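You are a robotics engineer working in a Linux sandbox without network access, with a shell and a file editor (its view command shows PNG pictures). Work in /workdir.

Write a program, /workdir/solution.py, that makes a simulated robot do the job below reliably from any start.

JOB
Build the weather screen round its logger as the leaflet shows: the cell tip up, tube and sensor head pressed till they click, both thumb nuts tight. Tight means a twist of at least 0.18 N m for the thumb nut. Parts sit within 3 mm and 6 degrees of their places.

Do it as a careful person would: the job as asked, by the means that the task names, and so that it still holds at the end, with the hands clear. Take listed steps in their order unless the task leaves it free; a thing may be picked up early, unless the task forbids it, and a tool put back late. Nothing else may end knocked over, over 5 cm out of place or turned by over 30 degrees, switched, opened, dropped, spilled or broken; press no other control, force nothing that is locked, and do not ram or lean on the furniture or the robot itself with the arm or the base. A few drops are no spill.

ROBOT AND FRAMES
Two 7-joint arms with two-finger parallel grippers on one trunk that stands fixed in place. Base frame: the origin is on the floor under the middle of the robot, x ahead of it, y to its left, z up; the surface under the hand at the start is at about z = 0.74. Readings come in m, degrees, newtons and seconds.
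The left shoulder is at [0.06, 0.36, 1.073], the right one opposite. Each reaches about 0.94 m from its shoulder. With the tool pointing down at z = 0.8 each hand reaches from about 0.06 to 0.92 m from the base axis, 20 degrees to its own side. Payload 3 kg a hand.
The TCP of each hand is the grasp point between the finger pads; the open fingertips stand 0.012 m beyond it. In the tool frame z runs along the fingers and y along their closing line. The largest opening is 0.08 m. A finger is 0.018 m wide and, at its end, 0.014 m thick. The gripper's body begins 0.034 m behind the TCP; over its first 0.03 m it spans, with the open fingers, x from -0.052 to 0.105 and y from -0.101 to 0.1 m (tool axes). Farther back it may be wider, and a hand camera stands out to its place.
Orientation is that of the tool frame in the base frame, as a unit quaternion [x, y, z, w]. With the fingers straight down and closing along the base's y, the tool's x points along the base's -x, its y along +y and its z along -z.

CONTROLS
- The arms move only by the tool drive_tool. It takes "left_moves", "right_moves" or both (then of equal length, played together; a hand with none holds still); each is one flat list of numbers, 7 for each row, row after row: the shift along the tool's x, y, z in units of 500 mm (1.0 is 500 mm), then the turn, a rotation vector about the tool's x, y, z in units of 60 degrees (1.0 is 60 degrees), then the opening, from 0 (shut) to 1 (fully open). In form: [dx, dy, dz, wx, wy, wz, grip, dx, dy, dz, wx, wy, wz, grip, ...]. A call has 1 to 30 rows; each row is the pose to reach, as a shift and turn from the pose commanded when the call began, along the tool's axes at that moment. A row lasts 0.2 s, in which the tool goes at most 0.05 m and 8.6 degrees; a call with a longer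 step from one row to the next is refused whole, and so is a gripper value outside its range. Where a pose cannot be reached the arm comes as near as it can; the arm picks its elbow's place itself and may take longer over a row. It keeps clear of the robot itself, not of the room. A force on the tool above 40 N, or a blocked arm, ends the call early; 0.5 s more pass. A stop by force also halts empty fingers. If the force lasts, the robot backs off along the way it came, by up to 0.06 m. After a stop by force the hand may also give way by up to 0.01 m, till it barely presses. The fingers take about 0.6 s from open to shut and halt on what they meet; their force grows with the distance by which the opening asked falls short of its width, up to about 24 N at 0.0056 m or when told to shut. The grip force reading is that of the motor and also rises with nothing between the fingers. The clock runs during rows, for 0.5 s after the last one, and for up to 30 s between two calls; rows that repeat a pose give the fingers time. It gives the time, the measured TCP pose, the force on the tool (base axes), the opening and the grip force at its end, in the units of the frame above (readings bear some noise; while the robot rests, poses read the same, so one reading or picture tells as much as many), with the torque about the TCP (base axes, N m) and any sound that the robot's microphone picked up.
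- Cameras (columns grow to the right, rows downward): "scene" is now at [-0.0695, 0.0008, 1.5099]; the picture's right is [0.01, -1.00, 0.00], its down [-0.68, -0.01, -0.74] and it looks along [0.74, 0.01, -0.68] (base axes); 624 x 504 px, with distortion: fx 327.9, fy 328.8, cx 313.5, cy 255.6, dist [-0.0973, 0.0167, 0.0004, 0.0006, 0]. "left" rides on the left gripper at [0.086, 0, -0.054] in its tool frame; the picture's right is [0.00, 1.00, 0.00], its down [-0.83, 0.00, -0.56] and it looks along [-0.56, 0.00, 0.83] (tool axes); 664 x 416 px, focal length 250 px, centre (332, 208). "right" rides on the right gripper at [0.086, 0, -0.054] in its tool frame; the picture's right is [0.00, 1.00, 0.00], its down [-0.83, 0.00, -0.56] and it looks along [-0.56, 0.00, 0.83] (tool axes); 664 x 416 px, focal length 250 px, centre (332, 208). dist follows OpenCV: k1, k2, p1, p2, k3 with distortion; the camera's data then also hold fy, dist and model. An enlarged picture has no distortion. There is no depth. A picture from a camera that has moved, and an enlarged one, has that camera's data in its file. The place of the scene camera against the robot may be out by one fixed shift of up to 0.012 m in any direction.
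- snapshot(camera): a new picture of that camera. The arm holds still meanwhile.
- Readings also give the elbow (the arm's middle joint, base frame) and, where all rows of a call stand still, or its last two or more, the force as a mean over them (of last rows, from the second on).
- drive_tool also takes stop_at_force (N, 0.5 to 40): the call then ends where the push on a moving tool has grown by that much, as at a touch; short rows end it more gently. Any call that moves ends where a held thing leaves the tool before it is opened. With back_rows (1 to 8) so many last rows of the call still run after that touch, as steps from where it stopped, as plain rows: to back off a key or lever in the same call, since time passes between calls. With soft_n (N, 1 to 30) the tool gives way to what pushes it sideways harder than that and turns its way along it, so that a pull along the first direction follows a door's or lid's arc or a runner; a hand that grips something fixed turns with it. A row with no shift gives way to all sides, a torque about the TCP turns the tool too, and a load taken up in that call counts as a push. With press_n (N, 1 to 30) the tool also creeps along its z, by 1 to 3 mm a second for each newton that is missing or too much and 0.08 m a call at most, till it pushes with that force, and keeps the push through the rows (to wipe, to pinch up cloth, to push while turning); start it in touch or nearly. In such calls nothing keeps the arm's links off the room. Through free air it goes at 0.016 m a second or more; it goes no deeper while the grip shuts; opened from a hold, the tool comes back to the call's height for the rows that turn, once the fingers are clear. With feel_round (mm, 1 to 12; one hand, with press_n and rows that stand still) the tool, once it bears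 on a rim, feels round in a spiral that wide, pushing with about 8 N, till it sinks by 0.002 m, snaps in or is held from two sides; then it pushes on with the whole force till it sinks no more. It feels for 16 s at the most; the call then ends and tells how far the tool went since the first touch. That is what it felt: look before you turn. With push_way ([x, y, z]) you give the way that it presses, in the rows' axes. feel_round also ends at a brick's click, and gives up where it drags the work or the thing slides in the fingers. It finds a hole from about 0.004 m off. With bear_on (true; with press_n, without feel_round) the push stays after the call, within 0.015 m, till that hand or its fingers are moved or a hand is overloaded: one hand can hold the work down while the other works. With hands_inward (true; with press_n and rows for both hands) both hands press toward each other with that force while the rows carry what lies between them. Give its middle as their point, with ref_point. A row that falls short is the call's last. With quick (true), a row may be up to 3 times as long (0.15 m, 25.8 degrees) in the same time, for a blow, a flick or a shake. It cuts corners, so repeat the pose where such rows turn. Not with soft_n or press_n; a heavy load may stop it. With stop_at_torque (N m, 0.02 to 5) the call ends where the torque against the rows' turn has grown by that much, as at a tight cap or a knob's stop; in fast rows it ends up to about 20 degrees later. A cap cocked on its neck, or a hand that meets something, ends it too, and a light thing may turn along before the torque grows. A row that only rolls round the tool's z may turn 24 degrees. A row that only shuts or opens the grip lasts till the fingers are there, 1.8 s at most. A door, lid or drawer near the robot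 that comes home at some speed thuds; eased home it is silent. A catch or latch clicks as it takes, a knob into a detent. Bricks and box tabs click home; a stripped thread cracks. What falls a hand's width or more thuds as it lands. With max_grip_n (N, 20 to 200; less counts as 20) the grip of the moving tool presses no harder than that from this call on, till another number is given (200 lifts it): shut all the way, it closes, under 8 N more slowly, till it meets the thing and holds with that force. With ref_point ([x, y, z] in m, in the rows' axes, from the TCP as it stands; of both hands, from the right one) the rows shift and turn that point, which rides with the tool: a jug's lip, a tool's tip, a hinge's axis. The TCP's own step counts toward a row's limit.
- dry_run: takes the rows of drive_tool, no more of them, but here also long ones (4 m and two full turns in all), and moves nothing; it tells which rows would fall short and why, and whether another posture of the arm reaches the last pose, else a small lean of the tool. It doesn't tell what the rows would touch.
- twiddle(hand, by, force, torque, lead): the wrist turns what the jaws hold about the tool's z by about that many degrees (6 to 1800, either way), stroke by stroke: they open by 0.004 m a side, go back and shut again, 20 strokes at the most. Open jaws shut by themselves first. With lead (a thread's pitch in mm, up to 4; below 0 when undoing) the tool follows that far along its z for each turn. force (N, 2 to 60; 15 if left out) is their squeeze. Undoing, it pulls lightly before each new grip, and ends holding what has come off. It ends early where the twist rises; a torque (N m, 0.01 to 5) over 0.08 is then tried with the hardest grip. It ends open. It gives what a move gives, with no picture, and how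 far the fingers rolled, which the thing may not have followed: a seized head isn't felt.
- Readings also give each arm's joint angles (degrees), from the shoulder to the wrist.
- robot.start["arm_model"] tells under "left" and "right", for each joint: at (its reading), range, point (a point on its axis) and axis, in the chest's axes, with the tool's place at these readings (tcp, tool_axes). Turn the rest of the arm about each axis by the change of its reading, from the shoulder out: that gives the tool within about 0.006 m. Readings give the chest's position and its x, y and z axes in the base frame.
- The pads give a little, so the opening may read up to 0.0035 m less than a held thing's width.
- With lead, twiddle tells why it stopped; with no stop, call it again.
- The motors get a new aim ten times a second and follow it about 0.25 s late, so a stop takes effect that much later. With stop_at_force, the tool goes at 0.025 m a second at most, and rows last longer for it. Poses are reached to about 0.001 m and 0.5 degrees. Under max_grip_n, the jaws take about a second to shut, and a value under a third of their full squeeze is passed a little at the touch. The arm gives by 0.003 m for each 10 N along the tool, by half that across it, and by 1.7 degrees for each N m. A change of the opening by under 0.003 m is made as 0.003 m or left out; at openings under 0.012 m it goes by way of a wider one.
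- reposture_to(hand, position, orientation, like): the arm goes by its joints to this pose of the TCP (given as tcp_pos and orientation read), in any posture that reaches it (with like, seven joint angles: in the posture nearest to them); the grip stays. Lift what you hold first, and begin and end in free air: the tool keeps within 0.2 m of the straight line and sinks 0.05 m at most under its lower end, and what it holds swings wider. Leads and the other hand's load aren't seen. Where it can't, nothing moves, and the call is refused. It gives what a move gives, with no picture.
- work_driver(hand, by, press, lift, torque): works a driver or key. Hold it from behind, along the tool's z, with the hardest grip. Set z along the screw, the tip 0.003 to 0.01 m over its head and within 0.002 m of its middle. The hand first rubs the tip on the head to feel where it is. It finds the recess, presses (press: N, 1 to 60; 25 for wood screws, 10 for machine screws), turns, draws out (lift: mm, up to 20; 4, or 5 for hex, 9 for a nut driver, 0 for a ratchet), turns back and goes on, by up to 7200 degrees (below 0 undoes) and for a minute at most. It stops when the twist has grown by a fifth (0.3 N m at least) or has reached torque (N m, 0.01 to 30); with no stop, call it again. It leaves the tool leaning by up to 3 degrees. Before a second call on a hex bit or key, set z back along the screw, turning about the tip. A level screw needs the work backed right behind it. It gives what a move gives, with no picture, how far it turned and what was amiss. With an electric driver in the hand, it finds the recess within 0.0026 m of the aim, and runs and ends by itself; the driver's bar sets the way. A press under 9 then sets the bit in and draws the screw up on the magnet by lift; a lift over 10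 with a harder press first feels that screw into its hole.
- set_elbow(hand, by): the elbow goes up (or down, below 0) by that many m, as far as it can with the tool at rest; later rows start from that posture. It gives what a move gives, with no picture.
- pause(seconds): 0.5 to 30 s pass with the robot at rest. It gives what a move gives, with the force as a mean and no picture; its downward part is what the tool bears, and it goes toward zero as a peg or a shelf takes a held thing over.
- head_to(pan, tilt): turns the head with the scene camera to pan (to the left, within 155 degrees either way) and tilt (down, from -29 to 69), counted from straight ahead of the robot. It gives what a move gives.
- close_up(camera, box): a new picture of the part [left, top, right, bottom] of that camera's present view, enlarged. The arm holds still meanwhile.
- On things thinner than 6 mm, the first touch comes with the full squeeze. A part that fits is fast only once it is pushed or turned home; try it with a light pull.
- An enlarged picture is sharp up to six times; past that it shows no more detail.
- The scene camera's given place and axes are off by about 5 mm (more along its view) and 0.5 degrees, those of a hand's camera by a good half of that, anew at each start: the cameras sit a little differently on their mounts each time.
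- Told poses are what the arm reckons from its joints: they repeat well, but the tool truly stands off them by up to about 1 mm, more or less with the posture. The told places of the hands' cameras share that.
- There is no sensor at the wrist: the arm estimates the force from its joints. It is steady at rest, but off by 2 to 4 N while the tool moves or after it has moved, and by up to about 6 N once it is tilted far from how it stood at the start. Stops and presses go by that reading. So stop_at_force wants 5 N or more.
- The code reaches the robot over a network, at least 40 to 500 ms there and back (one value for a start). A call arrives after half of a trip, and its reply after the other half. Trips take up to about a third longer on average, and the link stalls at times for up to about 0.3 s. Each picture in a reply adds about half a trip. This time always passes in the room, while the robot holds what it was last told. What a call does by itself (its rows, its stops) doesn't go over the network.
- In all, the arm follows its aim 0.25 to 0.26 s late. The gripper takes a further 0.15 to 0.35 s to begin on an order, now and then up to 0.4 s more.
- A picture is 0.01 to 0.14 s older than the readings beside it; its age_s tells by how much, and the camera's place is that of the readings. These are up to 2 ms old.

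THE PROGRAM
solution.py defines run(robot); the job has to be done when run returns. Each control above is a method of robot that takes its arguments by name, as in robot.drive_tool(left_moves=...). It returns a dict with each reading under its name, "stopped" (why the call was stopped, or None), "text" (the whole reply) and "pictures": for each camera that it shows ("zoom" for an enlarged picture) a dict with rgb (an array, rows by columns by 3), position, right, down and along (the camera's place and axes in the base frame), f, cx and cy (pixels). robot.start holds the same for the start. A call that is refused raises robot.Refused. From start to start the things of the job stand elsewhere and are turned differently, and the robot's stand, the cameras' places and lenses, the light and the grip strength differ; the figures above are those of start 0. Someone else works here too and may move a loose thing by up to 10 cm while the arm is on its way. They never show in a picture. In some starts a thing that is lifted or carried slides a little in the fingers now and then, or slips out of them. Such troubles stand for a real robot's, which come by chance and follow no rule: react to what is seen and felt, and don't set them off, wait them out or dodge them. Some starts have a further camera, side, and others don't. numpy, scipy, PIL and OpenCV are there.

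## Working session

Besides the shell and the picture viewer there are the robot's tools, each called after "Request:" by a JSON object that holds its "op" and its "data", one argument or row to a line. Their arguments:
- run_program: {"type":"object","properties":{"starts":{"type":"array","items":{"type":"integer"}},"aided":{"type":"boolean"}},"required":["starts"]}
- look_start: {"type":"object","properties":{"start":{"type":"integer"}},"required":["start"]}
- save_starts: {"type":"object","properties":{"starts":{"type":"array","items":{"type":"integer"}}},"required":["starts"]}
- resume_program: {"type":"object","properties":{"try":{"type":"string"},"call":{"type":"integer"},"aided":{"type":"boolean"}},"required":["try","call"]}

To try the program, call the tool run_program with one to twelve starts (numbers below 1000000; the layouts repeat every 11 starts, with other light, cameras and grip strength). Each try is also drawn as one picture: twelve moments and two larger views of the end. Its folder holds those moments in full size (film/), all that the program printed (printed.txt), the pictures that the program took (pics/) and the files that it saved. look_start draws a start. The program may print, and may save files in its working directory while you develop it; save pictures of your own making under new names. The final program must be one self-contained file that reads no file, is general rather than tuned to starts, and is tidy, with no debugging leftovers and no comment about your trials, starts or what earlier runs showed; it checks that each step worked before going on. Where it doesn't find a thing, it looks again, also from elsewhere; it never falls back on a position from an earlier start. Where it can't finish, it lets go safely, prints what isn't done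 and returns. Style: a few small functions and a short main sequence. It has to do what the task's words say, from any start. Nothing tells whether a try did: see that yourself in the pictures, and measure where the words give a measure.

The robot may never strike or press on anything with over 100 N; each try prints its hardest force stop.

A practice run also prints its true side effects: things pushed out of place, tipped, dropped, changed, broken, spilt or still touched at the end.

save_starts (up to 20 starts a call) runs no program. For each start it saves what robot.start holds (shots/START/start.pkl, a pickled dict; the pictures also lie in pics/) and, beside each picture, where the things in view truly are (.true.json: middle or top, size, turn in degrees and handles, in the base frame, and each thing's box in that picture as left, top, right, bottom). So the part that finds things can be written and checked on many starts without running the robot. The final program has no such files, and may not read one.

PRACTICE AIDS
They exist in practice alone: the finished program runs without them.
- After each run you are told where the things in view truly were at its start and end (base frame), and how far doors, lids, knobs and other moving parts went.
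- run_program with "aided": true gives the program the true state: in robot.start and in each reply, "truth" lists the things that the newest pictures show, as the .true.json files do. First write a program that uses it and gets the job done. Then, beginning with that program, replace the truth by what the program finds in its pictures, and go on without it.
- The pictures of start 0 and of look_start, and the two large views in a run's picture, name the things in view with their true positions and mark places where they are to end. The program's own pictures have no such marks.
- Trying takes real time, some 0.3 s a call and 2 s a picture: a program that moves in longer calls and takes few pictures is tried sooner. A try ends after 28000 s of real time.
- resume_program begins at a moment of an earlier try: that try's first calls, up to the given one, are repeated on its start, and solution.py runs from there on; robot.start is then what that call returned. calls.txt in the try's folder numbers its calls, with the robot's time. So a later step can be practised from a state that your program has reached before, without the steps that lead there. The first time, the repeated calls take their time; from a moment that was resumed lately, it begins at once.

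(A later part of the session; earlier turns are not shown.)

Request:
{"op": "run_program", "data": {
  "starts": [176,177,178,179,180,181,182,183,184,185,186,187]
}}

```text
start 176: the program ran to its end; ended at 1226 s after 522 calls; force stops 0; side effects: none; picture: runs/061_start176/film.png
truly, at the start (base frame, m): screen base middle [0.764, -0.023, 0.808], turned -74.0 degrees; louvre ring middle [0.648, 0.175, 0.752], turned -85.0 degrees; louvre ring middle [0.671, 0.38, 0.752], turned -109.0 degrees; louvre ring middle [0.82, 0.162, 0.752], turned -72.0 degrees; louvre ring middle [0.86, 0.353, 0.752], turned -105.0 degrees; screen roof middle [0.806, -0.226, 0.759], turned -79.0 degrees; spacer middle [0.603, -0.176, 0.757], turned -87.0 degrees; spacer middle [0.606, -0.226, 0.757], turned -87.0 degrees; spacer middle [0.609, -0.276, 0.757], turned -87.0 degrees; spacer middle [0.612, -0.326, 0.757], turned -87.0 degrees; spacer middle [0.615, -0.376, 0.757], turned -87.0 degrees; spacer middle [0.653, -0.173, 0.757], turned -87.0 degrees; spacer middle [0.656, -0.223, 0.757], turned -87.0 degrees; spacer middle [0.659, -0.273, 0.757], turned -87.0 degrees; spacer middle [0.662, -0.323, 0.757], turned -87.0 degrees; spacer middle [0.665, -0.373, 0.757], turned -87.0 degrees
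truly, at the end (base frame, m): screen base middle [0.764, -0.023, 0.808], turned -74.0 degrees; louvre ring middle [0.764, -0.024, 0.805], turned -75.0 degrees; louvre ring middle [0.764, -0.023, 0.842], turned -74.0 degrees; louvre ring middle [0.764, -0.023, 0.787], turned -74.0 degrees; louvre ring middle [0.764, -0.023, 0.824], turned -74.0 degrees; screen roof middle [0.764, -0.022, 0.868], turned -75.0 degrees; spacer middle [0.776, -0.064, 0.779], turned -72.0 degrees; spacer middle [0.776, -0.064, 0.797], turned -73.0 degrees; spacer middle [0.775, -0.064, 0.816], turned -72.0 degrees; spacer middle [0.776, -0.065, 0.834], turned -78.0 degrees; spacer middle [0.776, -0.064, 0.853], turned -72.0 degrees; spacer middle [0.752, 0.018, 0.779], turned -71.0 degrees; spacer middle [0.752, 0.018, 0.797], turned -73.0 degrees; spacer middle [0.752, 0.018, 0.816], turned -71.0 degrees; spacer middle [0.752, 0.019, 0.834], turned -73.0 degrees; spacer middle [0.753, 0.018, 0.853], turned -72.0 degrees
The weather screen is built.

start 177: the program ran to its end; ended at 1281 s after 525 calls; force stops 0; side effects: none; picture: runs/061_start177/film.png
truly, at the start (base frame, m): screen base middle [0.779, -0.007, 0.808], turned -94.0 degrees; louvre ring middle [0.675, 0.17, 0.752], turned -82.0 degrees; louvre ring middle [0.659, 0.364, 0.752], turned -94.0 degrees; louvre ring middle [0.866, 0.174, 0.752], turned -73.0 degrees; louvre ring middle [0.826, 0.351, 0.752], turned -78.0 degrees; screen roof middle [0.807, -0.198, 0.759], turned -79.0 degrees; spacer middle [0.634, -0.134, 0.757], turned -94.0 degrees; spacer middle [0.63, -0.184, 0.757], turned -94.0 degrees; spacer middle [0.626, -0.234, 0.757], turned -94.0 degrees; spacer middle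 [0.622, -0.283, 0.757], turned -94.0 degrees; spacer middle [0.618, -0.333, 0.757], turned -94.0 degrees; spacer middle [0.683, -0.138, 0.757], turned -94.0 degrees; spacer middle [0.68, -0.188, 0.757], turned -94.0 degrees; spacer middle [0.676, -0.237, 0.757], turned -94.0 degrees; spacer middle [0.672, -0.287, 0.757], turned -94.0 degrees; spacer middle [0.668, -0.337, 0.757], turned -94.0 degrees
truly, at the end (base frame, m): screen base middle [0.778, -0.007, 0.808], turned -94.0 degrees; louvre ring middle [0.779, -0.006, 0.805], turned -94.0 degrees; louvre ring middle [0.778, -0.007, 0.842], turned -95.0 degrees; louvre ring middle [0.779, -0.006, 0.787], turned -94.0 degrees; louvre ring middle [0.779, -0.007, 0.824], turned -94.0 degrees; screen roof middle [0.779, -0.006, 0.868], turned -95.0 degrees; spacer middle [0.776, -0.049, 0.779], turned -97.0 degrees; spacer middle [0.775, -0.049, 0.797], turned -98.0 degrees; spacer middle [0.775, -0.049, 0.816], turned -90.0 degrees; spacer middle [0.775, -0.049, 0.834], turned -92.0 degrees; spacer middle [0.782, 0.036, 0.779], turned -102.0 degrees; spacer middle [0.782, 0.037, 0.797], turned -97.0 degrees; spacer middle [0.782, 0.036, 0.816], turned -113.0 degrees; spacer middle [0.782, 0.036, 0.834], turned -98.0 degrees; logger cell middle [0.779, -0.006, 0.863], turned -116.0 degrees; thumb nut middle [0.782, 0.036, 0.882], turned -167.0 degrees
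The weather screen is built.

start 178: the program ran to its end; ended at 1167 s after 498 calls; force stops 0; side effects: none; picture: runs/061_start178/film.png
truly, at the start (base frame, m): screen base middle [0.745, -0.023, 0.808], turned -98.0 degrees; louvre ring middle [0.665, 0.161, 0.752], turned -89.0 degrees; louvre ring middle [0.676, 0.346, 0.752], turned -96.0 degrees; louvre ring middle [0.896, 0.171, 0.752], turned -69.0 degrees; louvre ring middle [0.854, 0.384, 0.752], turned -100.0 degrees; screen roof middle [0.85, -0.205, 0.759], turned -106.0 degrees; spacer middle [0.603, -0.189, 0.757], turned -89.0 degrees; spacer middle [0.604, -0.239, 0.757], turned -89.0 degrees; spacer middle [0.605, -0.289, 0.757], turned -89.0 degrees; spacer middle [0.606, -0.339, 0.757], turned -89.0 degrees; spacer middle [0.607, -0.389, 0.757], turned -89.0 degrees; spacer middle [0.653, -0.188, 0.757], turned -89.0 degrees; spacer middle [0.654, -0.238, 0.757], turned -89.0 degrees; spacer middle [0.655, -0.288, 0.757], turned -89.0 degrees; spacer middle [0.656, -0.338, 0.757], turned -89.0 degrees; spacer middle [0.657, -0.388, 0.757], turned -89.0 degrees
truly, at the end (base frame, m): screen base middle [0.745, -0.023, 0.808], turned -98.0 degrees; louvre ring middle [0.745, -0.023, 0.787], turned -98.0 degrees; louvre ring middle [0.745, -0.023, 0.824], turned -98.0 degrees; louvre ring middle [0.746, -0.022, 0.805], turned -98.0 degrees; louvre ring middle [0.745, -0.023, 0.842], turned -98.0 degrees; screen roof middle [0.746, -0.022, 0.868], turned -98.0 degrees; spacer middle [0.739, -0.065, 0.779], turned -97.0 degrees; spacer middle [0.739, -0.065, 0.797], turned -98.0 degrees; spacer middle [0.739, -0.066, 0.816], turned -97.0 degrees;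 spacer middle [0.751, 0.02, 0.779], turned -99.0 degrees; spacer middle [0.751, 0.019, 0.797], turned -98.0 degrees; spacer middle [0.751, 0.02, 0.816], turned -97.0 degrees; spacer middle [0.751, 0.02, 0.834], turned -94.0 degrees; logger cell middle [0.745, -0.022, 0.863], turned -91.0 degrees; logger tube middle [0.745, -0.023, 0.818], turned -91.0 degrees; sensor head middle [0.745, -0.023, 0.869], turned -91.0 degrees
The weather screen is built.

start 179: the program ran to its end; ended at 1159 s after 495 calls; force stops 0; side effects: none; picture: runs/061_start179/film.png
truly, at the start (base frame, m): screen base middle [0.77, -0.018, 0.808], turned -96.0 degrees; louvre ring middle [0.649, 0.16, 0.752], turned -82.0 degrees; louvre ring middle [0.669, 0.332, 0.752], turned -102.0 degrees; louvre ring middle [0.839, 0.166, 0.752], turned -78.0 degrees; louvre ring middle [0.856, 0.367, 0.752], turned -94.0 degrees; screen roof middle [0.848, -0.204, 0.759], turned -90.0 degrees; spacer middle [0.643, -0.163, 0.757], turned -100.0 degrees; spacer middle [0.634, -0.212, 0.757], turned -100.0 degrees; spacer middle [0.625, -0.262, 0.757], turned -100.0 degrees; spacer middle [0.616, -0.311, 0.757], turned -100.0 degrees; spacer middle [0.607, -0.36, 0.757], turned -100.0 degrees; spacer middle [0.693, -0.172, 0.757], turned -100.0 degrees; spacer middle [0.684, -0.221, 0.757], turned -100.0 degrees; spacer middle [0.675, -0.271, 0.757], turned -100.0 degrees; spacer middle [0.666, -0.32, 0.757], turned -100.0 degrees; spacer middle [0.657, -0.369, 0.757], turned -100.0 degrees
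truly, at the end (base frame, m): screen base middle [0.77, -0.018, 0.808], turned -97.0 degrees; louvre ring middle [0.77, -0.018, 0.805], turned -97.0 degrees; louvre ring middle [0.769, -0.018, 0.824], turned -97.0 degrees; louvre ring middle [0.77, -0.018, 0.787], turned -97.0 degrees; louvre ring middle [0.77, -0.018, 0.842], turned -97.0 degrees; screen roof middle [0.77, -0.017, 0.868], turned -97.0 degrees; spacer middle [0.764, -0.06, 0.779], turned -107.0 degrees; spacer middle [0.764, -0.06, 0.797], turned -105.0 degrees; spacer middle [0.775, 0.025, 0.779], turned -106.0 degrees; spacer middle [0.774, 0.025, 0.797], turned -106.0 degrees; spacer middle [0.775, 0.025, 0.816], turned -106.0 degrees; logger cell middle [0.77, -0.018, 0.863], turned -124.0 degrees; thumb nut middle [0.775, 0.025, 0.882], turned -153.0 degrees; thumb nut middle [0.765, -0.06, 0.882], turned -147.0 degrees; spacer board middle [0.65, -0.265, 0.747], turned -100.0 degrees; logger board middle [0.847, -0.42, 0.753], turned -117.0 degrees
The weather screen is built.

start 180: the program ran to its end; ended at 1099 s after 492 calls; force stops 0; side effects: none; picture: runs/061_start180/film.png
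truly, at the start (base frame, m): screen base middle [0.744, -0.012, 0.808], turned -79.0 degrees; louvre ring middle [0.647, 0.179, 0.752], turned -88.0 degrees; louvre ring middle [0.668, 0.364, 0.752], turned -122.0 degrees; louvre ring middle [0.835, 0.158, 0.752], turned -89.0 degrees; louvre ring middle [0.877, 0.33, 0.752], turned -103.0 degrees; screen roof middle [0.846, -0.205, 0.759], turned -105.0 degrees; spacer middle [0.625, -0.188, 0.757], turned -85.0 degrees; spacer middle [0.629, -0.238, 0.757], turned -85.0 degrees; spacer middle [0.634, -0.288, 0.757], turned -85.0 degrees; spacer middle [0.639, -0.337, 0.757], turned -85.0 degrees; spacer middle [0.643, -0.387, 0.757], turned -85.0 degrees; spacer middle [0.675, -0.183, 0.757], turned -85.0 degrees; spacer middle [0.679, -0.233, 0.757], turned -85.0 degrees; spacer middle [0.684, -0.283, 0.757], turned -85.0 degrees; spacer middle [0.688, -0.333, 0.757], turned -85.0 degrees; spacer middle [0.693, -0.383, 0.757], turned -85.0 degrees
truly, at the end (base frame, m): screen base middle [0.744, -0.012, 0.808], turned -79.0 degrees; louvre ring middle [0.744, -0.012, 0.805], turned -79.0 degrees; louvre ring middle [0.744, -0.012, 0.842], turned -79.0 degrees; louvre ring middle [0.744, -0.012, 0.787], turned -78.0 degrees; louvre ring middle [0.744, -0.012, 0.824], turned -79.0 degrees; screen roof middle [0.744, -0.011, 0.868], turned -79.0 degrees; spacer middle [0.752, -0.054, 0.779], turned -80.0 degrees; spacer middle [0.752, -0.054, 0.797], turned -71.0 degrees; spacer middle [0.752, -0.054, 0.816], turned -78.0 degrees; spacer middle [0.735, 0.03, 0.779], turned -67.0 degrees; spacer middle [0.735, 0.03, 0.797], turned -79.0 degrees; spacer middle [0.735, 0.029, 0.816], turned -76.0 degrees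; spacer middle [0.735, 0.029, 0.834], turned -75.0 degrees; logger cell middle [0.744, -0.012, 0.863], turned -72.0 degrees; logger tube middle [0.744, -0.012, 0.818], turned -64.0 degrees; sensor head middle [0.744, -0.012, 0.869], turned -65.0 degrees
The weather screen is built.

start 181: the program ran to its end; ended at 1132 s after 486 calls; force stops 0; side effects: none; picture: runs/061_start181/film.png
truly, at the start (base frame, m): screen base middle [0.746, -0.009, 0.808], turned -89.0 degrees; louvre ring middle [0.658, 0.167, 0.752], turned -76.0 degrees; louvre ring middle [0.673, 0.339, 0.752], turned -93.0 degrees; louvre ring middle [0.84, 0.164, 0.752], turned -75.0 degrees; louvre ring middle [0.869, 0.375, 0.752], turned -79.0 degrees; screen roof middle [0.791, -0.255, 0.759], turned -90.0 degrees; spacer middle [0.617, -0.209, 0.757], turned -91.0 degrees; spacer middle [0.616, -0.259, 0.757], turned -91.0 degrees; spacer middle [0.615, -0.309, 0.757], turned -91.0 degrees; spacer middle [0.614, -0.359, 0.757], turned -91.0 degrees; spacer middle [0.613, -0.409, 0.757], turned -91.0 degrees; spacer middle [0.667, -0.21, 0.757], turned -91.0 degrees; spacer middle [0.666, -0.26, 0.757], turned -91.0 degrees; spacer middle [0.665, -0.31, 0.757], turned -91.0 degrees; spacer middle [0.664, -0.36, 0.757], turned -91.0 degrees; spacer middle [0.663, -0.41, 0.757], turned -91.0 degrees
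truly, at the end (base frame, m): screen base middle [0.745, -0.009, 0.808], turned -90.0 degrees; louvre ring middle [0.746, -0.009, 0.787], turned -90.0 degrees; louvre ring middle [0.745, -0.009, 0.824], turned -90.0 degrees; louvre ring middle [0.745, -0.009, 0.805], turned -89.0 degrees; louvre ring middle [0.746, -0.009, 0.842], turned -89.0 degrees; screen roof middle [0.745, -0.008, 0.868], turned -90.0 degrees; spacer middle [0.746, -0.052, 0.779], turned -90.0 degrees; spacer middle [0.745, -0.051, 0.797], turned -90.0 degrees; spacer middle [0.746, -0.052, 0.816], turned -89.0 degrees; spacer middle [0.746, -0.051, 0.834], turned -90.0 degrees; spacer middle [0.746, -0.051, 0.853], turned -91.0 degrees; spacer middle [0.745, 0.034, 0.779], turned -88.0 degrees; spacer middle [0.745, 0.034, 0.797], turned -95.0 degrees; spacer middle [0.746, 0.035, 0.816], turned -91.0 degrees; spacer middle [0.745, 0.034, 0.834], turned -91.0 degrees; spacer middle [0.745, 0.034, 0.853], turned -96.0 degrees
The weather screen is built.

start 182: the program ran to its end; ended at 1111 s after 496 calls; force stops 0; side effects: none; picture: runs/061_start182/film.png
truly, at the start (base frame, m): screen base middle [0.788, -0.019, 0.808], turned -79.0 degrees; louvre ring middle [0.667, 0.161, 0.752], turned -80.0 degrees; louvre ring middle [0.666, 0.337, 0.752], turned -98.0 degrees; louvre ring middle [0.845, 0.17, 0.752], turned -70.0 degrees; louvre ring middle [0.826, 0.366, 0.752], turned -83.0 degrees; screen roof middle [0.809, -0.203, 0.759], turned -77.0 degrees; spacer middle [0.607, -0.129, 0.757], turned -88.0 degrees; spacer middle [0.609, -0.179, 0.757], turned -88.0 degrees; spacer middle [0.611, -0.229, 0.757], turned -88.0 degrees; spacer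 middle [0.613, -0.279, 0.757], turned -88.0 degrees; spacer middle [0.615, -0.329, 0.757], turned -88.0 degrees; spacer middle [0.657, -0.127, 0.757], turned -88.0 degrees; spacer middle [0.659, -0.177, 0.757], turned -88.0 degrees; spacer middle [0.661, -0.227, 0.757], turned -88.0 degrees; spacer middle [0.663, -0.277, 0.757], turned -88.0 degrees; spacer middle [0.665, -0.327, 0.757], turned -88.0 degrees
truly, at the end (base frame, m): screen base middle [0.788, -0.019, 0.808], turned -79.0 degrees; louvre ring middle [0.788, -0.018, 0.805], turned -79.0 degrees; louvre ring middle [0.788, -0.019, 0.824], turned -79.0 degrees; louvre ring middle [0.789, -0.018, 0.787], turned -79.0 degrees; louvre ring middle [0.788, -0.019, 0.842], turned -79.0 degrees; screen roof middle [0.788, -0.018, 0.868], turned -80.0 degrees; spacer middle [0.78, 0.023, 0.797], turned -79.0 degrees; spacer middle [0.796, -0.061, 0.797], turned -77.0 degrees; spacer middle [0.797, -0.061, 0.816], turned -77.0 degrees; spacer middle [0.796, -0.061, 0.834], turned -78.0 degrees; spacer middle [0.796, -0.06, 0.853], turned -77.0 degrees; spacer middle [0.78, 0.024, 0.779], turned -78.0 degrees; spacer middle [0.796, -0.061, 0.779], turned -78.0 degrees; spacer middle [0.78, 0.024, 0.816], turned -77.0 degrees; spacer middle [0.78, 0.024, 0.834], turned -78.0 degrees; spacer middle [0.78, 0.024, 0.853], turned -78.0 degrees
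The weather screen is built.

start 183: the program ran to its end; ended at 1252 s after 537 calls; force stops 0; side effects: none; picture: runs/061_start183/film.png
truly, at the start (base frame, m): screen base middle [0.746, -0.009, 0.808], turned -84.0 degrees; louvre ring middle [0.675, 0.17, 0.752], turned -82.0 degrees; louvre ring middle [0.688, 0.368, 0.752], turned -90.0 degrees; louvre ring middle [0.845, 0.17, 0.752], turned -70.0 degrees; louvre ring middle [0.851, 0.389, 0.752], turned -76.0 degrees; screen roof middle [0.859, -0.219, 0.759], turned -81.0 degrees; spacer middle [0.656, -0.149, 0.757], turned -97.0 degrees; spacer middle [0.651, -0.199, 0.757], turned -97.0 degrees; spacer middle [0.645, -0.249, 0.757], turned -97.0 degrees; spacer middle [0.639, -0.298, 0.757], turned -97.0 degrees; spacer middle [0.634, -0.348, 0.757], turned -97.0 degrees; spacer middle [0.706, -0.155, 0.757], turned -97.0 degrees; spacer middle [0.7, -0.205, 0.757], turned -97.0 degrees; spacer middle [0.695, -0.254, 0.757], turned -97.0 degrees; spacer middle [0.689, -0.304, 0.757], turned -97.0 degrees; spacer middle [0.683, -0.354, 0.757], turned -97.0 degrees
truly, at the end (base frame, m): screen base middle [0.746, -0.009, 0.808], turned -84.0 degrees; louvre ring middle [0.746, -0.009, 0.787], turned -83.0 degrees; louvre ring middle [0.746, -0.009, 0.824], turned -83.0 degrees; louvre ring middle [0.746, -0.009, 0.805], turned -84.0 degrees; louvre ring middle [0.746, -0.009, 0.842], turned -83.0 degrees; screen roof middle [0.746, -0.008, 0.868], turned -85.0 degrees; spacer middle [0.751, -0.052, 0.779], turned -84.0 degrees; spacer middle [0.75, -0.051, 0.797], turned -84.0 degrees; spacer middle [0.751, -0.051, 0.816], turned -87.0 degrees; spacer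 middle [0.75, -0.052, 0.834], turned -90.0 degrees; spacer middle [0.75, -0.051, 0.853], turned -82.0 degrees; spacer middle [0.741, 0.033, 0.779], turned -68.0 degrees; spacer middle [0.741, 0.033, 0.797], turned -88.0 degrees; spacer middle [0.741, 0.034, 0.816], turned -87.0 degrees; spacer middle [0.741, 0.033, 0.834], turned -87.0 degrees; spacer middle [0.741, 0.034, 0.853], turned -89.0 degrees
The weather screen is built.

start 184: the program ran to its end; ended at 1370 s after 554 calls; force stops 0; side effects: none; picture: runs/061_start184/film.png
truly, at the start (base frame, m): screen base middle [0.743, -0.029, 0.808], turned -89.0 degrees; louvre ring middle [0.645, 0.143, 0.752], turned -78.0 degrees; louvre ring middle [0.689, 0.347, 0.752], turned -91.0 degrees; louvre ring middle [0.839, 0.16, 0.752], turned -90.0 degrees; louvre ring middle [0.912, 0.32, 0.752], turned -80.0 degrees; screen roof middle [0.818, -0.226, 0.759], turned -60.0 degrees; spacer middle [0.627, -0.169, 0.757], turned -91.0 degrees; spacer middle [0.626, -0.219, 0.757], turned -91.0 degrees; spacer middle [0.626, -0.269, 0.757], turned -91.0 degrees; spacer middle [0.626, -0.319, 0.757], turned -91.0 degrees; spacer middle [0.625, -0.369, 0.757], turned -91.0 degrees; spacer middle [0.677, -0.17, 0.757], turned -91.0 degrees; spacer middle [0.676, -0.22, 0.757], turned -91.0 degrees; spacer middle [0.676, -0.27, 0.757], turned -91.0 degrees; spacer middle [0.676, -0.32, 0.757], turned -91.0 degrees; spacer middle [0.675, -0.37, 0.757], turned -91.0 degrees
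truly, at the end (base frame, m): screen base middle [0.742, -0.028, 0.808], turned -89.0 degrees; louvre ring middle [0.743, -0.029, 0.805], turned -89.0 degrees; louvre ring middle [0.743, -0.028, 0.824], turned -89.0 degrees; louvre ring middle [0.742, -0.028, 0.787], turned -89.0 degrees; louvre ring middle [0.742, -0.029, 0.842], turned -89.0 degrees; screen roof middle [0.743, -0.028, 0.868], turned -89.0 degrees; spacer middle [0.743, -0.071, 0.779], turned -89.0 degrees; spacer middle [0.743, -0.071, 0.797], turned -89.0 degrees; spacer middle [0.742, 0.015, 0.779], turned -90.0 degrees; spacer middle [0.742, 0.015, 0.797], turned -89.0 degrees; spacer middle [0.742, 0.015, 0.816], turned -90.0 degrees; logger cell middle [0.743, -0.028, 0.863], turned -101.0 degrees; thumb nut middle [0.742, 0.015, 0.882], turned -133.0 degrees; thumb nut middle [0.743, -0.071, 0.882], turned -136.0 degrees; spacer board middle [0.651, -0.269, 0.747], turned -91.0 degrees; logger board middle [0.829, -0.408, 0.753], turned -104.0 degrees
The weather screen is built.

start 185: the program ran to its end; ended at 1128 s after 497 calls; force stops 0; side effects: none; picture: runs/061_start185/film.png
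truly, at the start (base frame, m): screen base middle [0.754, -0.026, 0.808], turned -102.0 degrees; louvre ring middle [0.671, 0.172, 0.752], turned -92.0 degrees; louvre ring middle [0.656, 0.35, 0.752], turned -105.0 degrees; louvre ring middle [0.839, 0.171, 0.752], turned -69.0 degrees; louvre ring middle [0.85, 0.378, 0.752], turned -101.0 degrees; screen roof middle [0.913, -0.172, 0.759], turned -89.0 degrees; spacer middle [0.646, -0.201, 0.757], turned -100.0 degrees; spacer middle [0.638, -0.25, 0.757], turned -100.0 degrees; spacer middle [0.629, -0.299, 0.757], turned -100.0 degrees; spacer middle [0.621, -0.349, 0.757], turned -100.0 degrees; spacer middle [0.613, -0.398, 0.757], turned -100.0 degrees; spacer middle [0.695, -0.209, 0.757], turned -100.0 degrees; spacer middle [0.687, -0.258, 0.757], turned -100.0 degrees; spacer middle [0.679, -0.308, 0.757], turned -100.0 degrees; spacer middle [0.67, -0.357, 0.757], turned -100.0 degrees; spacer middle [0.662, -0.406, 0.757], turned -100.0 degrees
truly, at the end (base frame, m): screen base middle [0.754, -0.026, 0.808], turned -102.0 degrees; louvre ring middle [0.754, -0.026, 0.824], turned -102.0 degrees; louvre ring middle [0.754, -0.026, 0.787], turned -103.0 degrees; louvre ring middle [0.754, -0.026, 0.842], turned -102.0 degrees; louvre ring middle [0.754, -0.025, 0.805], turned -102.0 degrees; screen roof middle [0.753, -0.025, 0.868], turned -103.0 degrees; spacer middle [0.744, -0.067, 0.779], turned -105.0 degrees; spacer middle [0.745, -0.067, 0.797], turned -110.0 degrees; spacer middle [0.745, -0.068, 0.816], turned -111.0 degrees; spacer middle [0.744, -0.068, 0.834], turned -109.0 degrees; spacer middle [0.744, -0.067, 0.853], turned -107.0 degrees; spacer middle [0.763, 0.017, 0.779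], turned -111.0 degrees; spacer middle [0.763, 0.016, 0.797], turned -111.0 degrees; spacer middle [0.763, 0.016, 0.816], turned -112.0 degrees; spacer middle [0.763, 0.016, 0.834], turned -111.0 degrees; spacer middle [0.763, 0.016, 0.853], turned -112.0 degrees
The weather screen is built.

start 186: the program ran to its end; ended at 1283 s after 481 calls; force stops 0; side effects: none; picture: runs/061_start186/film.png
truly, at the start (base frame, m): screen base middle [0.742, -0.019, 0.808], turned -92.0 degrees; louvre ring middle [0.647, 0.152, 0.752], turned -85.0 degrees; louvre ring middle [0.668, 0.37, 0.752], turned -120.0 degrees; louvre ring middle [0.828, 0.156, 0.752], turned -74.0 degrees; louvre ring middle [0.855, 0.376, 0.752], turned -91.0 degrees; screen roof middle [0.88, -0.247, 0.759], turned -100.0 degrees; spacer middle [0.658, -0.186, 0.757], turned -98.0 degrees; spacer middle [0.651, -0.235, 0.757], turned -98.0 degrees; spacer middle [0.644, -0.285, 0.757], turned -98.0 degrees; spacer middle [0.637, -0.334, 0.757], turned -98.0 degrees; spacer middle [0.63, -0.384, 0.757], turned -98.0 degrees; spacer middle [0.707, -0.193, 0.757], turned -98.0 degrees; spacer middle [0.7, -0.242, 0.757], turned -98.0 degrees; spacer middle [0.693, -0.292, 0.757], turned -98.0 degrees; spacer middle [0.686, -0.341, 0.757], turned -98.0 degrees; spacer middle [0.679, -0.391, 0.757], turned -98.0 degrees
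truly, at the end (base frame, m): screen base middle [0.742, -0.019, 0.808], turned -91.0 degrees; louvre ring middle [0.743, -0.019, 0.805], turned -91.0 degrees; louvre ring middle [0.742, -0.019, 0.824], turned -92.0 degrees; louvre ring middle [0.742, -0.018, 0.787], turned -91.0 degrees; louvre ring middle [0.742, -0.018, 0.842], turned -91.0 degrees; screen roof middle [0.742, -0.018, 0.868], turned -92.0 degrees; spacer middle [0.741, -0.062, 0.779], turned -99.0 degrees; spacer middle [0.741, -0.062, 0.797], turned -98.0 degrees; spacer middle [0.741, -0.062, 0.816], turned -105.0 degrees; spacer middle [0.744, 0.024, 0.779], turned -98.0 degrees; spacer middle [0.743, 0.024, 0.797], turned -100.0 degrees; spacer middle [0.743, 0.024, 0.816], turned -90.0 degrees; spacer middle [0.744, 0.024, 0.834], turned -99.0 degrees; logger cell middle [0.742, -0.019, 0.863], turned -92.0 degrees; logger tube middle [0.742, -0.019, 0.818], turned -92.0 degrees; sensor head middle [0.742, -0.019, 0.869], turned -91.0 degrees
The weather screen is built.

start 187: the program ran to its end; ended at 1110 s after 488 calls; force stops 0; side effects: none; picture: runs/061_start187/film.png
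truly, at the start (base frame, m): screen base middle [0.764, -0.023, 0.808], turned -74.0 degrees; louvre ring middle [0.648, 0.175, 0.752], turned -85.0 degrees; louvre ring middle [0.671, 0.38, 0.752], turned -109.0 degrees; louvre ring middle [0.82, 0.162, 0.752], turned -72.0 degrees; louvre ring middle [0.86, 0.353, 0.752], turned -105.0 degrees; screen roof middle [0.806, -0.226, 0.759], turned -79.0 degrees; spacer middle [0.603, -0.176, 0.757], turned -87.0 degrees; spacer middle [0.606, -0.226, 0.757], turned -87.0 degrees; spacer middle [0.609, -0.276, 0.757], turned -87.0 degrees; spacer middle [0.612, -0.326, 0.757], turned -87.0 degrees; spacer middle [0.615, -0.376, 0.757], turned -87.0 degrees; spacer middle [0.653, -0.173, 0.757], turned -87.0 degrees; spacer middle [0.656, -0.223, 0.757], turned -87.0 degrees; spacer middle [0.659, -0.273, 0.757], turned -87.0 degrees; spacer middle [0.662, -0.323, 0.757], turned -87.0 degrees; spacer middle [0.665, -0.373, 0.757], turned -87.0 degrees
truly, at the end (base frame, m): screen base middle [0.763, -0.023, 0.808], turned -74.0 degrees; louvre ring middle [0.763, -0.023, 0.805], turned -74.0 degrees; louvre ring middle [0.764, -0.023, 0.842], turned -74.0 degrees; louvre ring middle [0.763, -0.022, 0.787], turned -74.0 degrees; louvre ring middle [0.764, -0.023, 0.824], turned -74.0 degrees; screen roof middle [0.763, -0.022, 0.868], turned -74.0 degrees; spacer middle [0.775, -0.064, 0.779], turned -72.0 degrees; spacer middle [0.751, 0.019, 0.779], turned -69.0 degrees; thumb nut middle [0.751, 0.019, 0.882], turned -130.0 degrees; thumb nut middle [0.775, -0.064, 0.882], turned -104.0 degrees; spacer board middle [0.634, -0.274, 0.747], turned -87.0 degrees; logger board middle [0.824, -0.386, 0.753],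 turned -85.0 degrees
The weather screen is built.
```

```bash
cd /workdir && cat tmp/t19.py && python tmp/t19.py 061
```

```text
exec(open('/workdir/dev/load.py').read())
ims = []
for d in sorted(glob.glob(f'/workdir/runs/{sys.argv[1]}_*')):
    names = sorted(glob.glob(d + '/pics/*zoom.png'))
    calls = [l.split()[-1] for l in open(d + '/calls.txt')]
    print(d[-3:], len(names), 'twiddles', calls.count('twiddle'), 'surveys at', [os.path.basename(n)[:3] for n in names[15:] if json.load(open(n[:-3] + 'json'))['f'] < 540 and json.load(open(n[:-3] + 'json'))['position'][2] > 0.99 and json.load(open(n[:-3] + 'json'))['f'] > 490])
    ims.append(label(cv2.rotate(cv2.imread(names[-3]), cv2.ROTATE_180), d[-3:]))
sheet(ims, '/workdir/tmp/a.png', 3, 0.7)
176 128 twiddles 10 surveys at ['188', '191', '195', '198']
177 131 twiddles 10 surveys at []
178 117 twiddles 10 surveys at ['112']
179 115 twiddles 10 surveys at []
180 119 twiddles 10 surveys at []
181 113 twiddles 10 surveys at []
182 119 twiddles 10 surveys at []
183 130 twiddles 10 surveys at ['445', '447', '450', '453']
184 140 twiddles 10 surveys at ['115', '420', '422', '425', '427']
185 119 twiddles 10 surveys at ['235', '238', '306', '309', '313', '316']
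186 113 twiddles 10 surveys at []
187 115 twiddles 10 surveys at []
```

```bash
cd /workdir && sed -n 460,900p solution.py
```

```text
def with_rods(view, base):
    """Turns the base so that its rods lie on the two upright streaks."""
    points = base.pos + round_z(360)[:, None] * ROD_X + np.arange(34, 134, 4)[:, None] * MM * Z
    side = unit(np.cross(points - view.eye, Z)) * 5.5 * MM
    here, left, right = (sample(view.log, view.project(points + k * side)) for k in (0, 1, -1))
    streak = np.tanh(np.minimum(*(np.linalg.norm(here - s, axis=-1) for s in (left, right))) / 0.3)
    return base.at(base.pos, turn(Z, streak.mean(1).reshape(2, -1).sum(0).argmax() - 180))


def with_holes(views, thing):
    """Turns a ring or roof about its axis so that its holes lie on the spots in its plain top, if any show."""
    rims = round_z(16) * np.array([2.4, 4.4])[:, None, None] * MM
    points = thing.world(round_z(720)[:, None, None] * ROD_X + PLATE_TOP * Z + rims)
    score = 0
    for view in views:
        inner, outer = sample(view.log, view.project(points)).transpose(1, 0, 2, 3)
        plain = np.median(outer, 1, keepdims=True)
        spot, clutter = (np.tanh(np.linalg.norm(c - plain, axis=-1) / 0.2).mean(1) for c in (inner, outer))
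        score += (np.maximum(spot - 1.5 * clutter, 0) * view.shows(points).any((1, 2))).reshape(2, -1).sum(0)
    if score.max() < 0.15:
        return thing
    near = score.argmax() + np.arange(-6, 7)
    yaw = np.average(near / 2, weights=np.maximum(score[near % 360] - score.max() / 2, 0))
    return thing.at(thing.pos, thing.rot * turn(Z, half_turn(yaw)))


def standing(view, thing, others=(), slack=1.0):
    """Measures a part that stands near where it is thought to be, at a height known to slack mm."""
    step, lean = 2 if thing.wide else 1, 1.5 * (thing.kind == 'tube')
    thing = search([view], thing, steps_over(x=(10 * step, step), y=(10 * step, step)), step, others)
    thing, quality = refine([view], thing, [5, 5, slack, lean, lean, 0], others)
    if thing.kind == 'base':
        thing = search([view], with_rods(view, thing), steps_over(x=(2, 1), y=(2, 1), rz=(15, 1)), 1, others)
        return refine([view], thing, [5, 5, slack, 0, 0, 5], others)
    return with_holes([view], thing) if thing.wide else thing, quality


def attitudes(thing):
    """Ways in which a dropped part comes to rest: a plate aslant, others on their side, a nut also on its head."""
    if thing.wide:
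        return [turn(way, slope) for way in round_z(6) for slope in (7, 16)]
    return [turn(way, 90) for way in round_z(12)] + [turn(X, 180)] * (thing.kind == 'nut')


def toppled(view, thing, others):
    """Measures a dropped part, which may lean on something."""
    half, fits = thing.solid.height / 2, []
    for rot in attitudes(thing) + [thing.rot] * (not thing.plumb):
        guess = thing.at(thing.middle - rot.apply(half * Z), rot)
        guess.pos[2] += thing.extent(Z)[0] - guess.extent(Z)[0]
        for step, angle, slope in (max(half / MM / 6, 5 if thing.wide else 2), 8, 0), (1, 2, 12):
            steps = steps_over(x=(5 * step, step), y=(5 * step, step), ry=(slope, 12), rz=(2 * angle, angle))
            guess = search([view], guess, steps, step, others, turn(Z, heading(guess.axis)))
        fits.append(refine([view], guess, [3, 3, 2, 3, 3, 5], others))
    thing, quality = refine([view], best(fits)[0], [3, 3, 1, 3, 3, 5], others)
    return with_holes([view], thing) if thing.wide else thing, quality


def wrong_way_round(view, thing):
    """Whether a cell's silver band, which is at its tip, shows at the other end. A spacer's ends are alike:
    its top is the one toward the robot."""
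    if thing.kind != 'cell':
        return thing.kind == 'spacer' and not thing.upright and thing.axis[0] > 0
    around = turn(Z, heading(thing.local(view.eye))).apply(round_z(18)[np.arange(-2, 3)]) * thing.solid.radius
    wall = thing.world(around + np.array([3.5, 5, 19.3, 20.8])[:, None, None] * MM * Z)
    foot, tip = (sample(view.log, view.project(wall)) @ [0.5, -1, 0.5]).reshape(2, -1).mean(1)
    return tip > foot + 0.05


def resting(view, thing, others):
    """Measures a loose part, which may have fallen over."""
    guess = thing if thing.plumb else thing.at(np.r_[thing.middle[:2], thing.extent(Z)[0]], LEVEL)
    seen, quality = standing(view, guess, others, 0.5)
    if quality < (0.65 if thing.wide else 0.75) or not thing.plumb:
        fallen, rival = toppled(view, thing, others)
        if rival > max(quality + 0.08, 0.55):
            seen, quality = fallen, rival
    if wrong_way_round(view, seen):
        seen = seen.at(seen.world(seen.solid.height * Z), seen.rot * turn(X, 180))
    return seen, quality


def in_fingers(view, thing, tool, others):
    """Measures a held part, which may have slid or swung between the fingers."""
    fits = [(thing, 0), (search([view], thing, steps_over(x=(8, 1), z=(8, 1), ry=(20, 2.5)), 1, others, tool), 0)]
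    for _ in range(2):
        fits = [refine([view], guess, [2, 1.5, 2, 0.7, 3, 0.7], others, tool) for guess, _ in fits]
    stayed, slid = fits
    return slid if slid[1] > stayed[1] + 0.05 else stayed


def circle(view, image, thing, radius, height):
    """The image's values on a level circle round the thing's axis."""
    return sample(image, view.project(thing.world(round_z(24) * radius + height * Z)))


def looks_right(view, thing):
    """Whether the thing has its kind's colour; a ring also has a hole where the roof has none."""
    colour, height = LOOKS[thing.kind]
    body, middle = (circle(view, view.mask(colour), thing, k * thing.solid.radius, height * MM) for k in (0.7, 0.15))
    return body.mean() > 0.5 and (not thing.wide or (middle.mean() > 0.5) == (thing.kind == 'roof'))


def on_ground(view, kind, places, table):
    """Things of that kind at those places, on the table or on a board by the colour round them."""
    for place in places:
        thing = Thing(kind, place)
        board, bare = (circle(view, view.mask(name), thing, thing.solid.radius + 9 * MM, 0).mean()
                       for name in ('board', 'table'))
        thing.pos[2] = table + BOARD * (board > 0.5 * bare and not thing.wide)
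        if board + bare > 0.45:
            yield thing


def stands_out(view, thing):
    """How much more of the thing has its kind's colour than of what lies round it."""
    radii = np.array([0.6 * thing.solid.radius, 1.3 * np.hypot(thing.solid.radius, thing.solid.height / 2)])
    points = thing.middle + view.frame.apply(round_z(24)) * radii[:, None, None]
    inside, outside = sample(view.mask(LOOKS[thing.kind][0]), view.project(points)).mean(1)
    return inside - outside


def parts_in(view, kind, table, others):
    """The parts of that kind that stand in the picture. More is asked of grey ones, since shadows are grey too."""
    places = blobs(view, kind, table + BOARD / 2)[:30]
    fits = [standing(view, thing, others) for thing in on_ground(view, kind, places, table)]
    return [(thing, quality) for thing, quality in fits
            if quality > (0.45 if kind in ('tube', 'cell') else 0.6) and looks_right(view, thing)
            and (LOOKS[kind][0] != 'grey' or stands_out(view, thing) > 0.45)]


def raised(view, thing, table):
    """The thing, brought along the line of sight till none of it lies under the table."""
    sight = view.eye - thing.pos
    return thing.at(thing.pos + sight / sight[2] * max(table - thing.extent(Z)[0], 0), thing.rot)


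def fallen_in(view, kind, table, others):
    """The parts of that kind that have fallen over or lean on something in the picture."""
    places = blobs(view, kind, table + BOARD / 2, min(SOLIDS[kind].radius, 20 * MM))[:12]
    if kind in WIDE:  # a plate that lies on another makes one blob with it
        places = [place + aside for place in places for aside in (0 * Z, *round_z(8) * 55 * MM)]
    fits = [resting(view, thing, others) for thing in on_ground(view, kind, places, table)]
    return [(raised(view, thing, table), quality) for thing, quality in fits if not thing.plumb
            and (not thing.wide or quality > 0.6 and looks_right(view, thing))
            and (LOOKS[kind][0] != 'grey' or quality > 0.8 and stands_out(view, thing) > 0.65)]


def bare_places(view, table):
    """Places in the picture with nothing but the table round them."""
    places = lattice(np.arange(0.5, 0.9, 0.04), np.arange(-0.5, 0.5, 0.04), [table])
    points = places[:, None] + np.concatenate([round_z(16) * r for r in (0.01, 0.025, 0.04)])
    return places[(sample(view.mask('table'), view.project(points)) * view.shows(points)).mean(1) > 0.95]


def boards_in(view, table):
    """Points on the tops of the boards in the picture."""
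    points = view.plane(table, 4 * MM)
    wood = cv2.medianBlur(view.mask('board'), 5)
    top, bottom = (sample(wood, view.project(p)) * view.shows(p) > 0.5 for p in (points + BOARD * Z, points))
    return points[top & bottom] + BOARD * Z


def align(view, thing, others=()):
    """Shifts the view across its line of sight till it shows the thing just where that is reckoned to be;
    says whether it shows there."""
    eye = view.eye
    view.eye = eye + thing.pos - search([view], thing, steps_over(x=(3, 1), y=(2, 1)), 1, others, view.frame).pos
    seen, quality = refine([view], thing, [1, 1, 0.2, 0, 0, 0], others, view.frame)
    view.eye = view.eye + thing.pos - seen.pos if quality > 0.35 else eye
    return quality > 0.35


def triangulate(views, part, others):
    """Where the part is by these views; each counts most for the level direction across its line of sight."""
    rows, values = [0.15 * np.eye(3)], [0 * Z]
    for view in views:
        eye = view.eye
        if align(view, part, others):
            rows.append(view.frame.as_matrix().T * [[1], [0.2], [0]])
            values.append(rows[-1] @ (eye - view.eye))
    shift = np.linalg.lstsq(np.concatenate(rows), np.concatenate(values), rcond=None)[0]
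    return part.at(part.pos + shift, with_holes(views, part).rot if part.wide else part.rot)


def calibrate(views, base):
    """How the camera sits on its mount, and where the base is, from views of it from several sides."""
    slack = np.array([(2.5, 2.5, 3.5, 0.4, 0.4, 0.4), (20, 20, 20, 0, 0, 10)]) * np.repeat([MM, DEG], 3)
    rod_ends, sights = lattice([ROD_X, -ROD_X], [0], [DISC_TOP, ROD_TOP]), []
    for view in views:
        seen = search([view], base, steps_over(x=(16, 1), y=(16, 1), z=(14, 7), rz=(1, 1)), 1, axes=view.frame)
        for _ in range(3):
            seen, quality = refine([view], seen, [3, 3, 5, 1, 1, 1], axes=view.frame)
        if quality > 0.56:
            sights.append((view, (seen.world(rod_ends) - view.eye) @ view.axes))
    if len(sights) < len(views) - 1:
        raise Setback('a camera could not be calibrated')

    def errors(x):
        mount, step = x.reshape(2, 6) * slack
        trial = base.moved(step)
        rows = [x, tempered(trial.pos[2:] - TABLE, 1.5 * MM)]
        for view, points in sights:
            view.remount(mount)
            rows.extend(((trial.world(rod_ends) - view.eye) @ view.axes - points) / MM / [1.2, 1.2, 2.4])
        return np.concatenate(rows)
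    mount, step = least_squares(errors, np.zeros(12)).x.reshape(2, 6) * slack
    return mount, base.moved(step)


# ---------------------------------------------------------------- the hands

FULL_OPENING = 80 * MM


def pointing(yaw, pitch):
    """The tool straight down, then pitched forward about its closing line and turned about the upright."""
    return turn(Z, yaw) * turn(Y, -pitch) * turn(Y, 180)


def hand_boxes(width):
    """Fingers, palm, camera and wrist as boxes (low corner, high corner) in the tool's axes."""
    y = width / 2 / MM
    finger = np.array([[(-6, y, 4), (6, y + 15, 12)], [(-9.5, y, -12), (9.5, y + 15, 8.5)],
                       [(-11, y + 6, -19), (11, y + 19, -12)], [(-12, y + 10, -36), (12, y + 29, -19)]])
    body = [[(-52, -102, -160), (35, 102, -35)], [(35, -25, -90), (105, 25, -35)], [(-50, -50, -270), (50, 50, -110)]]
    return np.sort(np.concatenate([finger, finger * [1, -1, 1], body]), axis=1) * MM


def hand_depth(rot, width):
    """How far the hand reaches under its TCP when it is turned so."""
    return -(hand_boxes(width) * rot.inv().apply(Z)).min(1).sum(1).min()


class Hand:
    """One arm with its gripper and camera."""

    def __init__(self, robot, side):
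        self.robot, self.side, self.sign = robot, side, 1 if side == 'left' else -1
        self.shoulder = np.array([0.06, 0.36 * self.sign, 1.073])
        self.mount, self.white = np.zeros(6), np.zeros(3)  # of its camera, as in View
        self.held = None  # the part in its fingers, in the tool's axes
        self.source = None  # the tool's pose when it took that part
        self.clicked = False
        self.read(robot.start)
        self.opening, self.aim = self.width, self.pos
        self.lens = robot.start['pictures'][side]
        self.eye = self.rot.inv().apply(self.lens['position'] - self.pos)
        self.gaze = self.rot.inv() * View(self.lens).told

    def read(self, reply):
        self.pos = np.array(reply[self.side + '_tcp_pos'])
        self.rot = Rot.from_quat(reply[self.side + '_orientation'])
        self.width, self.joints = reply[self.side + '_grip_width'], reply[self.side + '_joint angles']
        self.clicked |= any(line.startswith('heard') and ('snap' in line or 'click' in line)
                            for line in reply['text'].splitlines())
        return reply

    def part_at(self, pos, rot):
        """The held part with the tool at that pose."""
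        return self.held.at(pos + rot.apply(self.held.pos), rot * self.held.rot)

    @property
    def part(self):
        return self.part_at(self.pos, self.rot)

    @part.setter
    def part(self, thing):
        self.held = thing.at(self.rot.inv().apply(thing.pos - self.pos), self.rot.inv() * thing.rot)

    def wrist(self, pos, rot):
        """Where the forearm ends at that pose."""
        axis = rot.apply(Z)
        return pos - 0.207 * axis + 0.088 * unit(np.cross(axis, np.cross(self.shoulder - pos, axis)))

    def spare_reach(self, pos, rot):
        """How much farther the arm could stretch at that pose."""
        return 0.718 - np.linalg.norm(self.wrist(pos, rot) - self.shoulder)

    def clearance(self, pos, rot, opening, points, table):
        """How near the arm at that pose comes to the points or the table; gaps to low things count threefold."""
        low, high = hand_boxes(opening).transpose(1, 2, 0)[..., None]
        local = rot.inv().apply(points - pos).T[:, None]
        gaps = np.maximum(low - local, local - high).max(0).min(0) * np.where(points[:, 2] < table + 11 * MM, 3, 1)
        forearm = np.linspace(self.wrist(pos, rot), self.shoulder, 12)[:4]
        return min(gaps.min(), cdist(forearm, points).min() - 0.06, 3 * (pos[2] - hand_depth(rot, opening) - table))

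    def drive(self, pos=None, rot=None, step=45 * MM, rest=1, **options):
        """One straight move, with some rows of rest at its end. The arm stops a little off the place that it
        is sent to, its aim, from which the next move counts."""
        pos = self.aim if pos is None else pos
        shift = self.rot.inv().apply(pos - self.aim)
        spin = 0 * Z if rot is None else (self.rot.inv() * rot).as_rotvec() / DEG
        count = int(np.clip(np.ceil(max(np.linalg.norm(shift) / step, np.linalg.norm(spin) / 8)), 1, 30 - rest))
        shares = np.minimum(np.arange(1, count + rest + 1) / count, 1)
        rows = [[*shift * s / 0.5, *spin * s / 60, min(self.opening / FULL_OPENING, 1)] for s in shares]
        reply = self.read(self.robot.drive_tool(**{self.side + '_moves': np.ravel(rows).tolist()}, **options))
        self.aim = (pos + self.pos) / 2 if np.linalg.norm(pos - self.pos) < 1.3 * MM else self.pos
        if self.held and self.width / MM < GRIPS[self.held.kind].width / 2:
            kind, self.held = self.held.kind, None
            raise Setback(f'the {kind} slipped out of the fingers')
        return reply

    def move(self, pos, rot=None, within=2 * MM):
        """Goes through free air, slowly where that is downward, till the tool is that near the pose."""
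        rot = self.rot if rot is None else rot
        for _ in range(4):
            if np.linalg.norm(pos - self.pos) + 0.03 * (rot * self.rot.inv()).magnitude() < within:
                return
            downward = self.pos[2] - pos[2] > span(pos, self.pos)
            if self.drive(pos, rot, (12 if downward else 45) * MM, rest=2)['stopped']:
                break
        if np.linalg.norm(pos - self.pos) > within + 3 * MM:
            raise Blocked(f'the {self.side} hand did not get where it was sent')

    def travel(self, pos, rot, height, opening):
        """Up to the height, across while empty fingers take that opening, and down to the pose."""
        far = span(pos, self.pos) > 15 * MM or (rot * self.rot.inv()).magnitude() > 8 * DEG
        if far:
            self.move(self.pos + max(height - self.pos[2], 0) * Z, within=10 * MM)
        self.opening = 0 if self.held else opening
        if far:
            self.move(pos + max(height - pos[2], 0) * Z, rot, within=6 * MM)
        self.move(pos, rot)

    @property
    def wound(self):
        """Whether the shoulder has wound itself up, its first joint against its third."""
        return abs(self.joints[2]) > 45

    def unwind(self):
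        like = [self.joints[0] + self.joints[2], self.joints[1], 0, *self.joints[3:]]
        self.read(self.robot.reposture_to(hand=self.side, position=self.pos.tolist(),
                                          orientation=self.rot.as_quat().tolist(), like=like))
        self.aim = self.pos

    def grip(self, opening):
        self.opening = opening
        self.held = None if opening else self.held
        self.drive(rest=0)

    def let_go(self, wider):
        above = self.pos + 0.04 * Z
        self.grip(max(self.width, GRIPS[self.held.kind].width * MM) + wider)
        self.move(above, within=5 * MM)

    def lower(self, by, step, force=10):
        """Goes straight down till it meets that force; gives how far it came."""
        start = self.pos[2]
        self.drive(self.aim - by * Z, step=step, stop_at_force=force)
        return start - self.pos[2]

    def press(self, force, **options):
        self.drive(rest=12, press_n=force, push_way=self.rot.inv().apply(-Z).tolist(), **options)

    def screw(self, degrees):
        """Turns the nut between the fingers down; says whether it is tight."""
        reply = self.read(self.robot.twiddle(hand=self.side, by=degrees, lead=LEAD, torque=TWIST, force=15))
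        self.opening, self.aim = self.width, self.pos
        return 'torque' in (reply['stopped'] or '')

    def viewpoint(self, point, distance, yaw, pitch, raised=0):
        """The pose from which the camera sees the point, that many degrees from its axis toward the fingers."""
        rot = pointing(yaw, pitch)
        ray = (rot * self.gaze * turn(X, -raised)).apply(Z)
        return point - distance * ray - rot.apply(self.eye), rot

    def picture(self, point, field):
        """An enlarged picture that shows about field metres round the point, from top to bottom."""
        q = (self.rot * self.gaze).inv().apply(point - self.pos - self.rot.apply(self.eye)) - self.mount[:3]
        size = np.array(self.lens['rgb'].shape[1::-1])
        half = size / 2 * np.clip(field * self.lens['f'] / q[2] / size[1], 1 / 6, 0.98)
        middle = np.clip(q[:2] / q[2] * self.lens['f'] + [self.lens['cx'], self.lens['cy']], half, size - half)
        box = np.rint(np.r_[middle - half, middle + half]).astype(int).tolist()
        return self.robot.close_up(camera=self.side, box=box)['pictures']['zoom']


# ---------------------------------------------------------------- the job

# Spots of the table that a hand looks at, y toward its own side, in the order in which it tries them.
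SPOTS = [(0.66, 0.3), (0.87, 0.3), (0.76, 0.0), (0.6, 0.05), (0.9, 0.1), (0.58, 0.45), (0.86, 0.5)]
# Views of the base for calibration: distance, yaw toward the other side, pitch.
ROUND_THE_BASE = [(0.38, 46, 22), (0.23, 70, 5), (0.23, 60, 35), (0.23, -20, 35), (0.25, -20, 5)]
ATTEMPTS = 5


class Job:
    """The two hands and what is known of the table."""

    def __init__(self, robot):
        self.robot, self.hands = robot, [Hand(robot, 'right'), Hand(robot, 'left')]
        self.troubles = Setback, robot.Refused, ValueError, cv2.error
        self.base = Thing('base', TABLE * Z)
        self.loose = []  # the parts that have been seen and are not yet on the base
        self.boards = np.zeros((0, 3))  # points on their tops
        self.missed = set()  # the kinds of which a part may have fallen over
        self.snags = []  # in the present step: what the fingers met, and what turned out to be no part

    @property
    def table(self):
        return self.base.pos[2]

    def other(self, hand):
        return self.hands[hand is self.hands[0]]

    def besides(self, part):
        return [thing for thing in self.loose + [self.base] if thing is not part]

    def look(self, hand, point, field):
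        hands = [(h.pos, h.rot, hand_boxes(h.width)) for h in self.hands]
        return View(hand.picture(point, field), hand.mount, hands, hand.white)

    def travel(self, hand, pos, rot, opening=FULL_OPENING):
        hanging = max(25, GRIPS[hand.held.kind].height if hand.held else 0) * MM
        try:
            hand.travel(pos, rot, self.table + self.base.top + hanging + 20 * MM, opening)
        except Blocked:
            self.snags.append([hand.wrist(pos, rot)])
            raise

    def withdraw(self, hand, pos, rot):
        """Brings the hand to a pose in free air, where the arm has room to unwind."""
        self.travel(hand, pos, rot)
        if hand.wound:
            hand.unwind()

    def park(self, hand):
        self.withdraw(hand, np.array([0.55, 0.35 * hand.sign, self.table + 0.28]), pointing(0, 0))

    def watch(self, hand, beside=0):
        """Brings the hand to where it sees the top of the rods, across the other hand's heading."""
        yaw = -hand.sign * np.clip(46 - hand.sign * beside, 32, 80)
        self.withdraw(hand, *hand.viewpoint(self.base.world(ROD_TOP * Z), 0.4, yaw, 22, 9))

    def view_of(self, hand, spot):
        point = np.array([spot[0], spot[1] * hand.sign, self.table])
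        yaw = heading(point - hand.shoulder)
        self.travel(hand, *hand.viewpoint(point, 0.37, yaw, -10 if span(point, hand.shoulder) < 0.83 else 0))
        return self.look(hand, point, 0.3)
```

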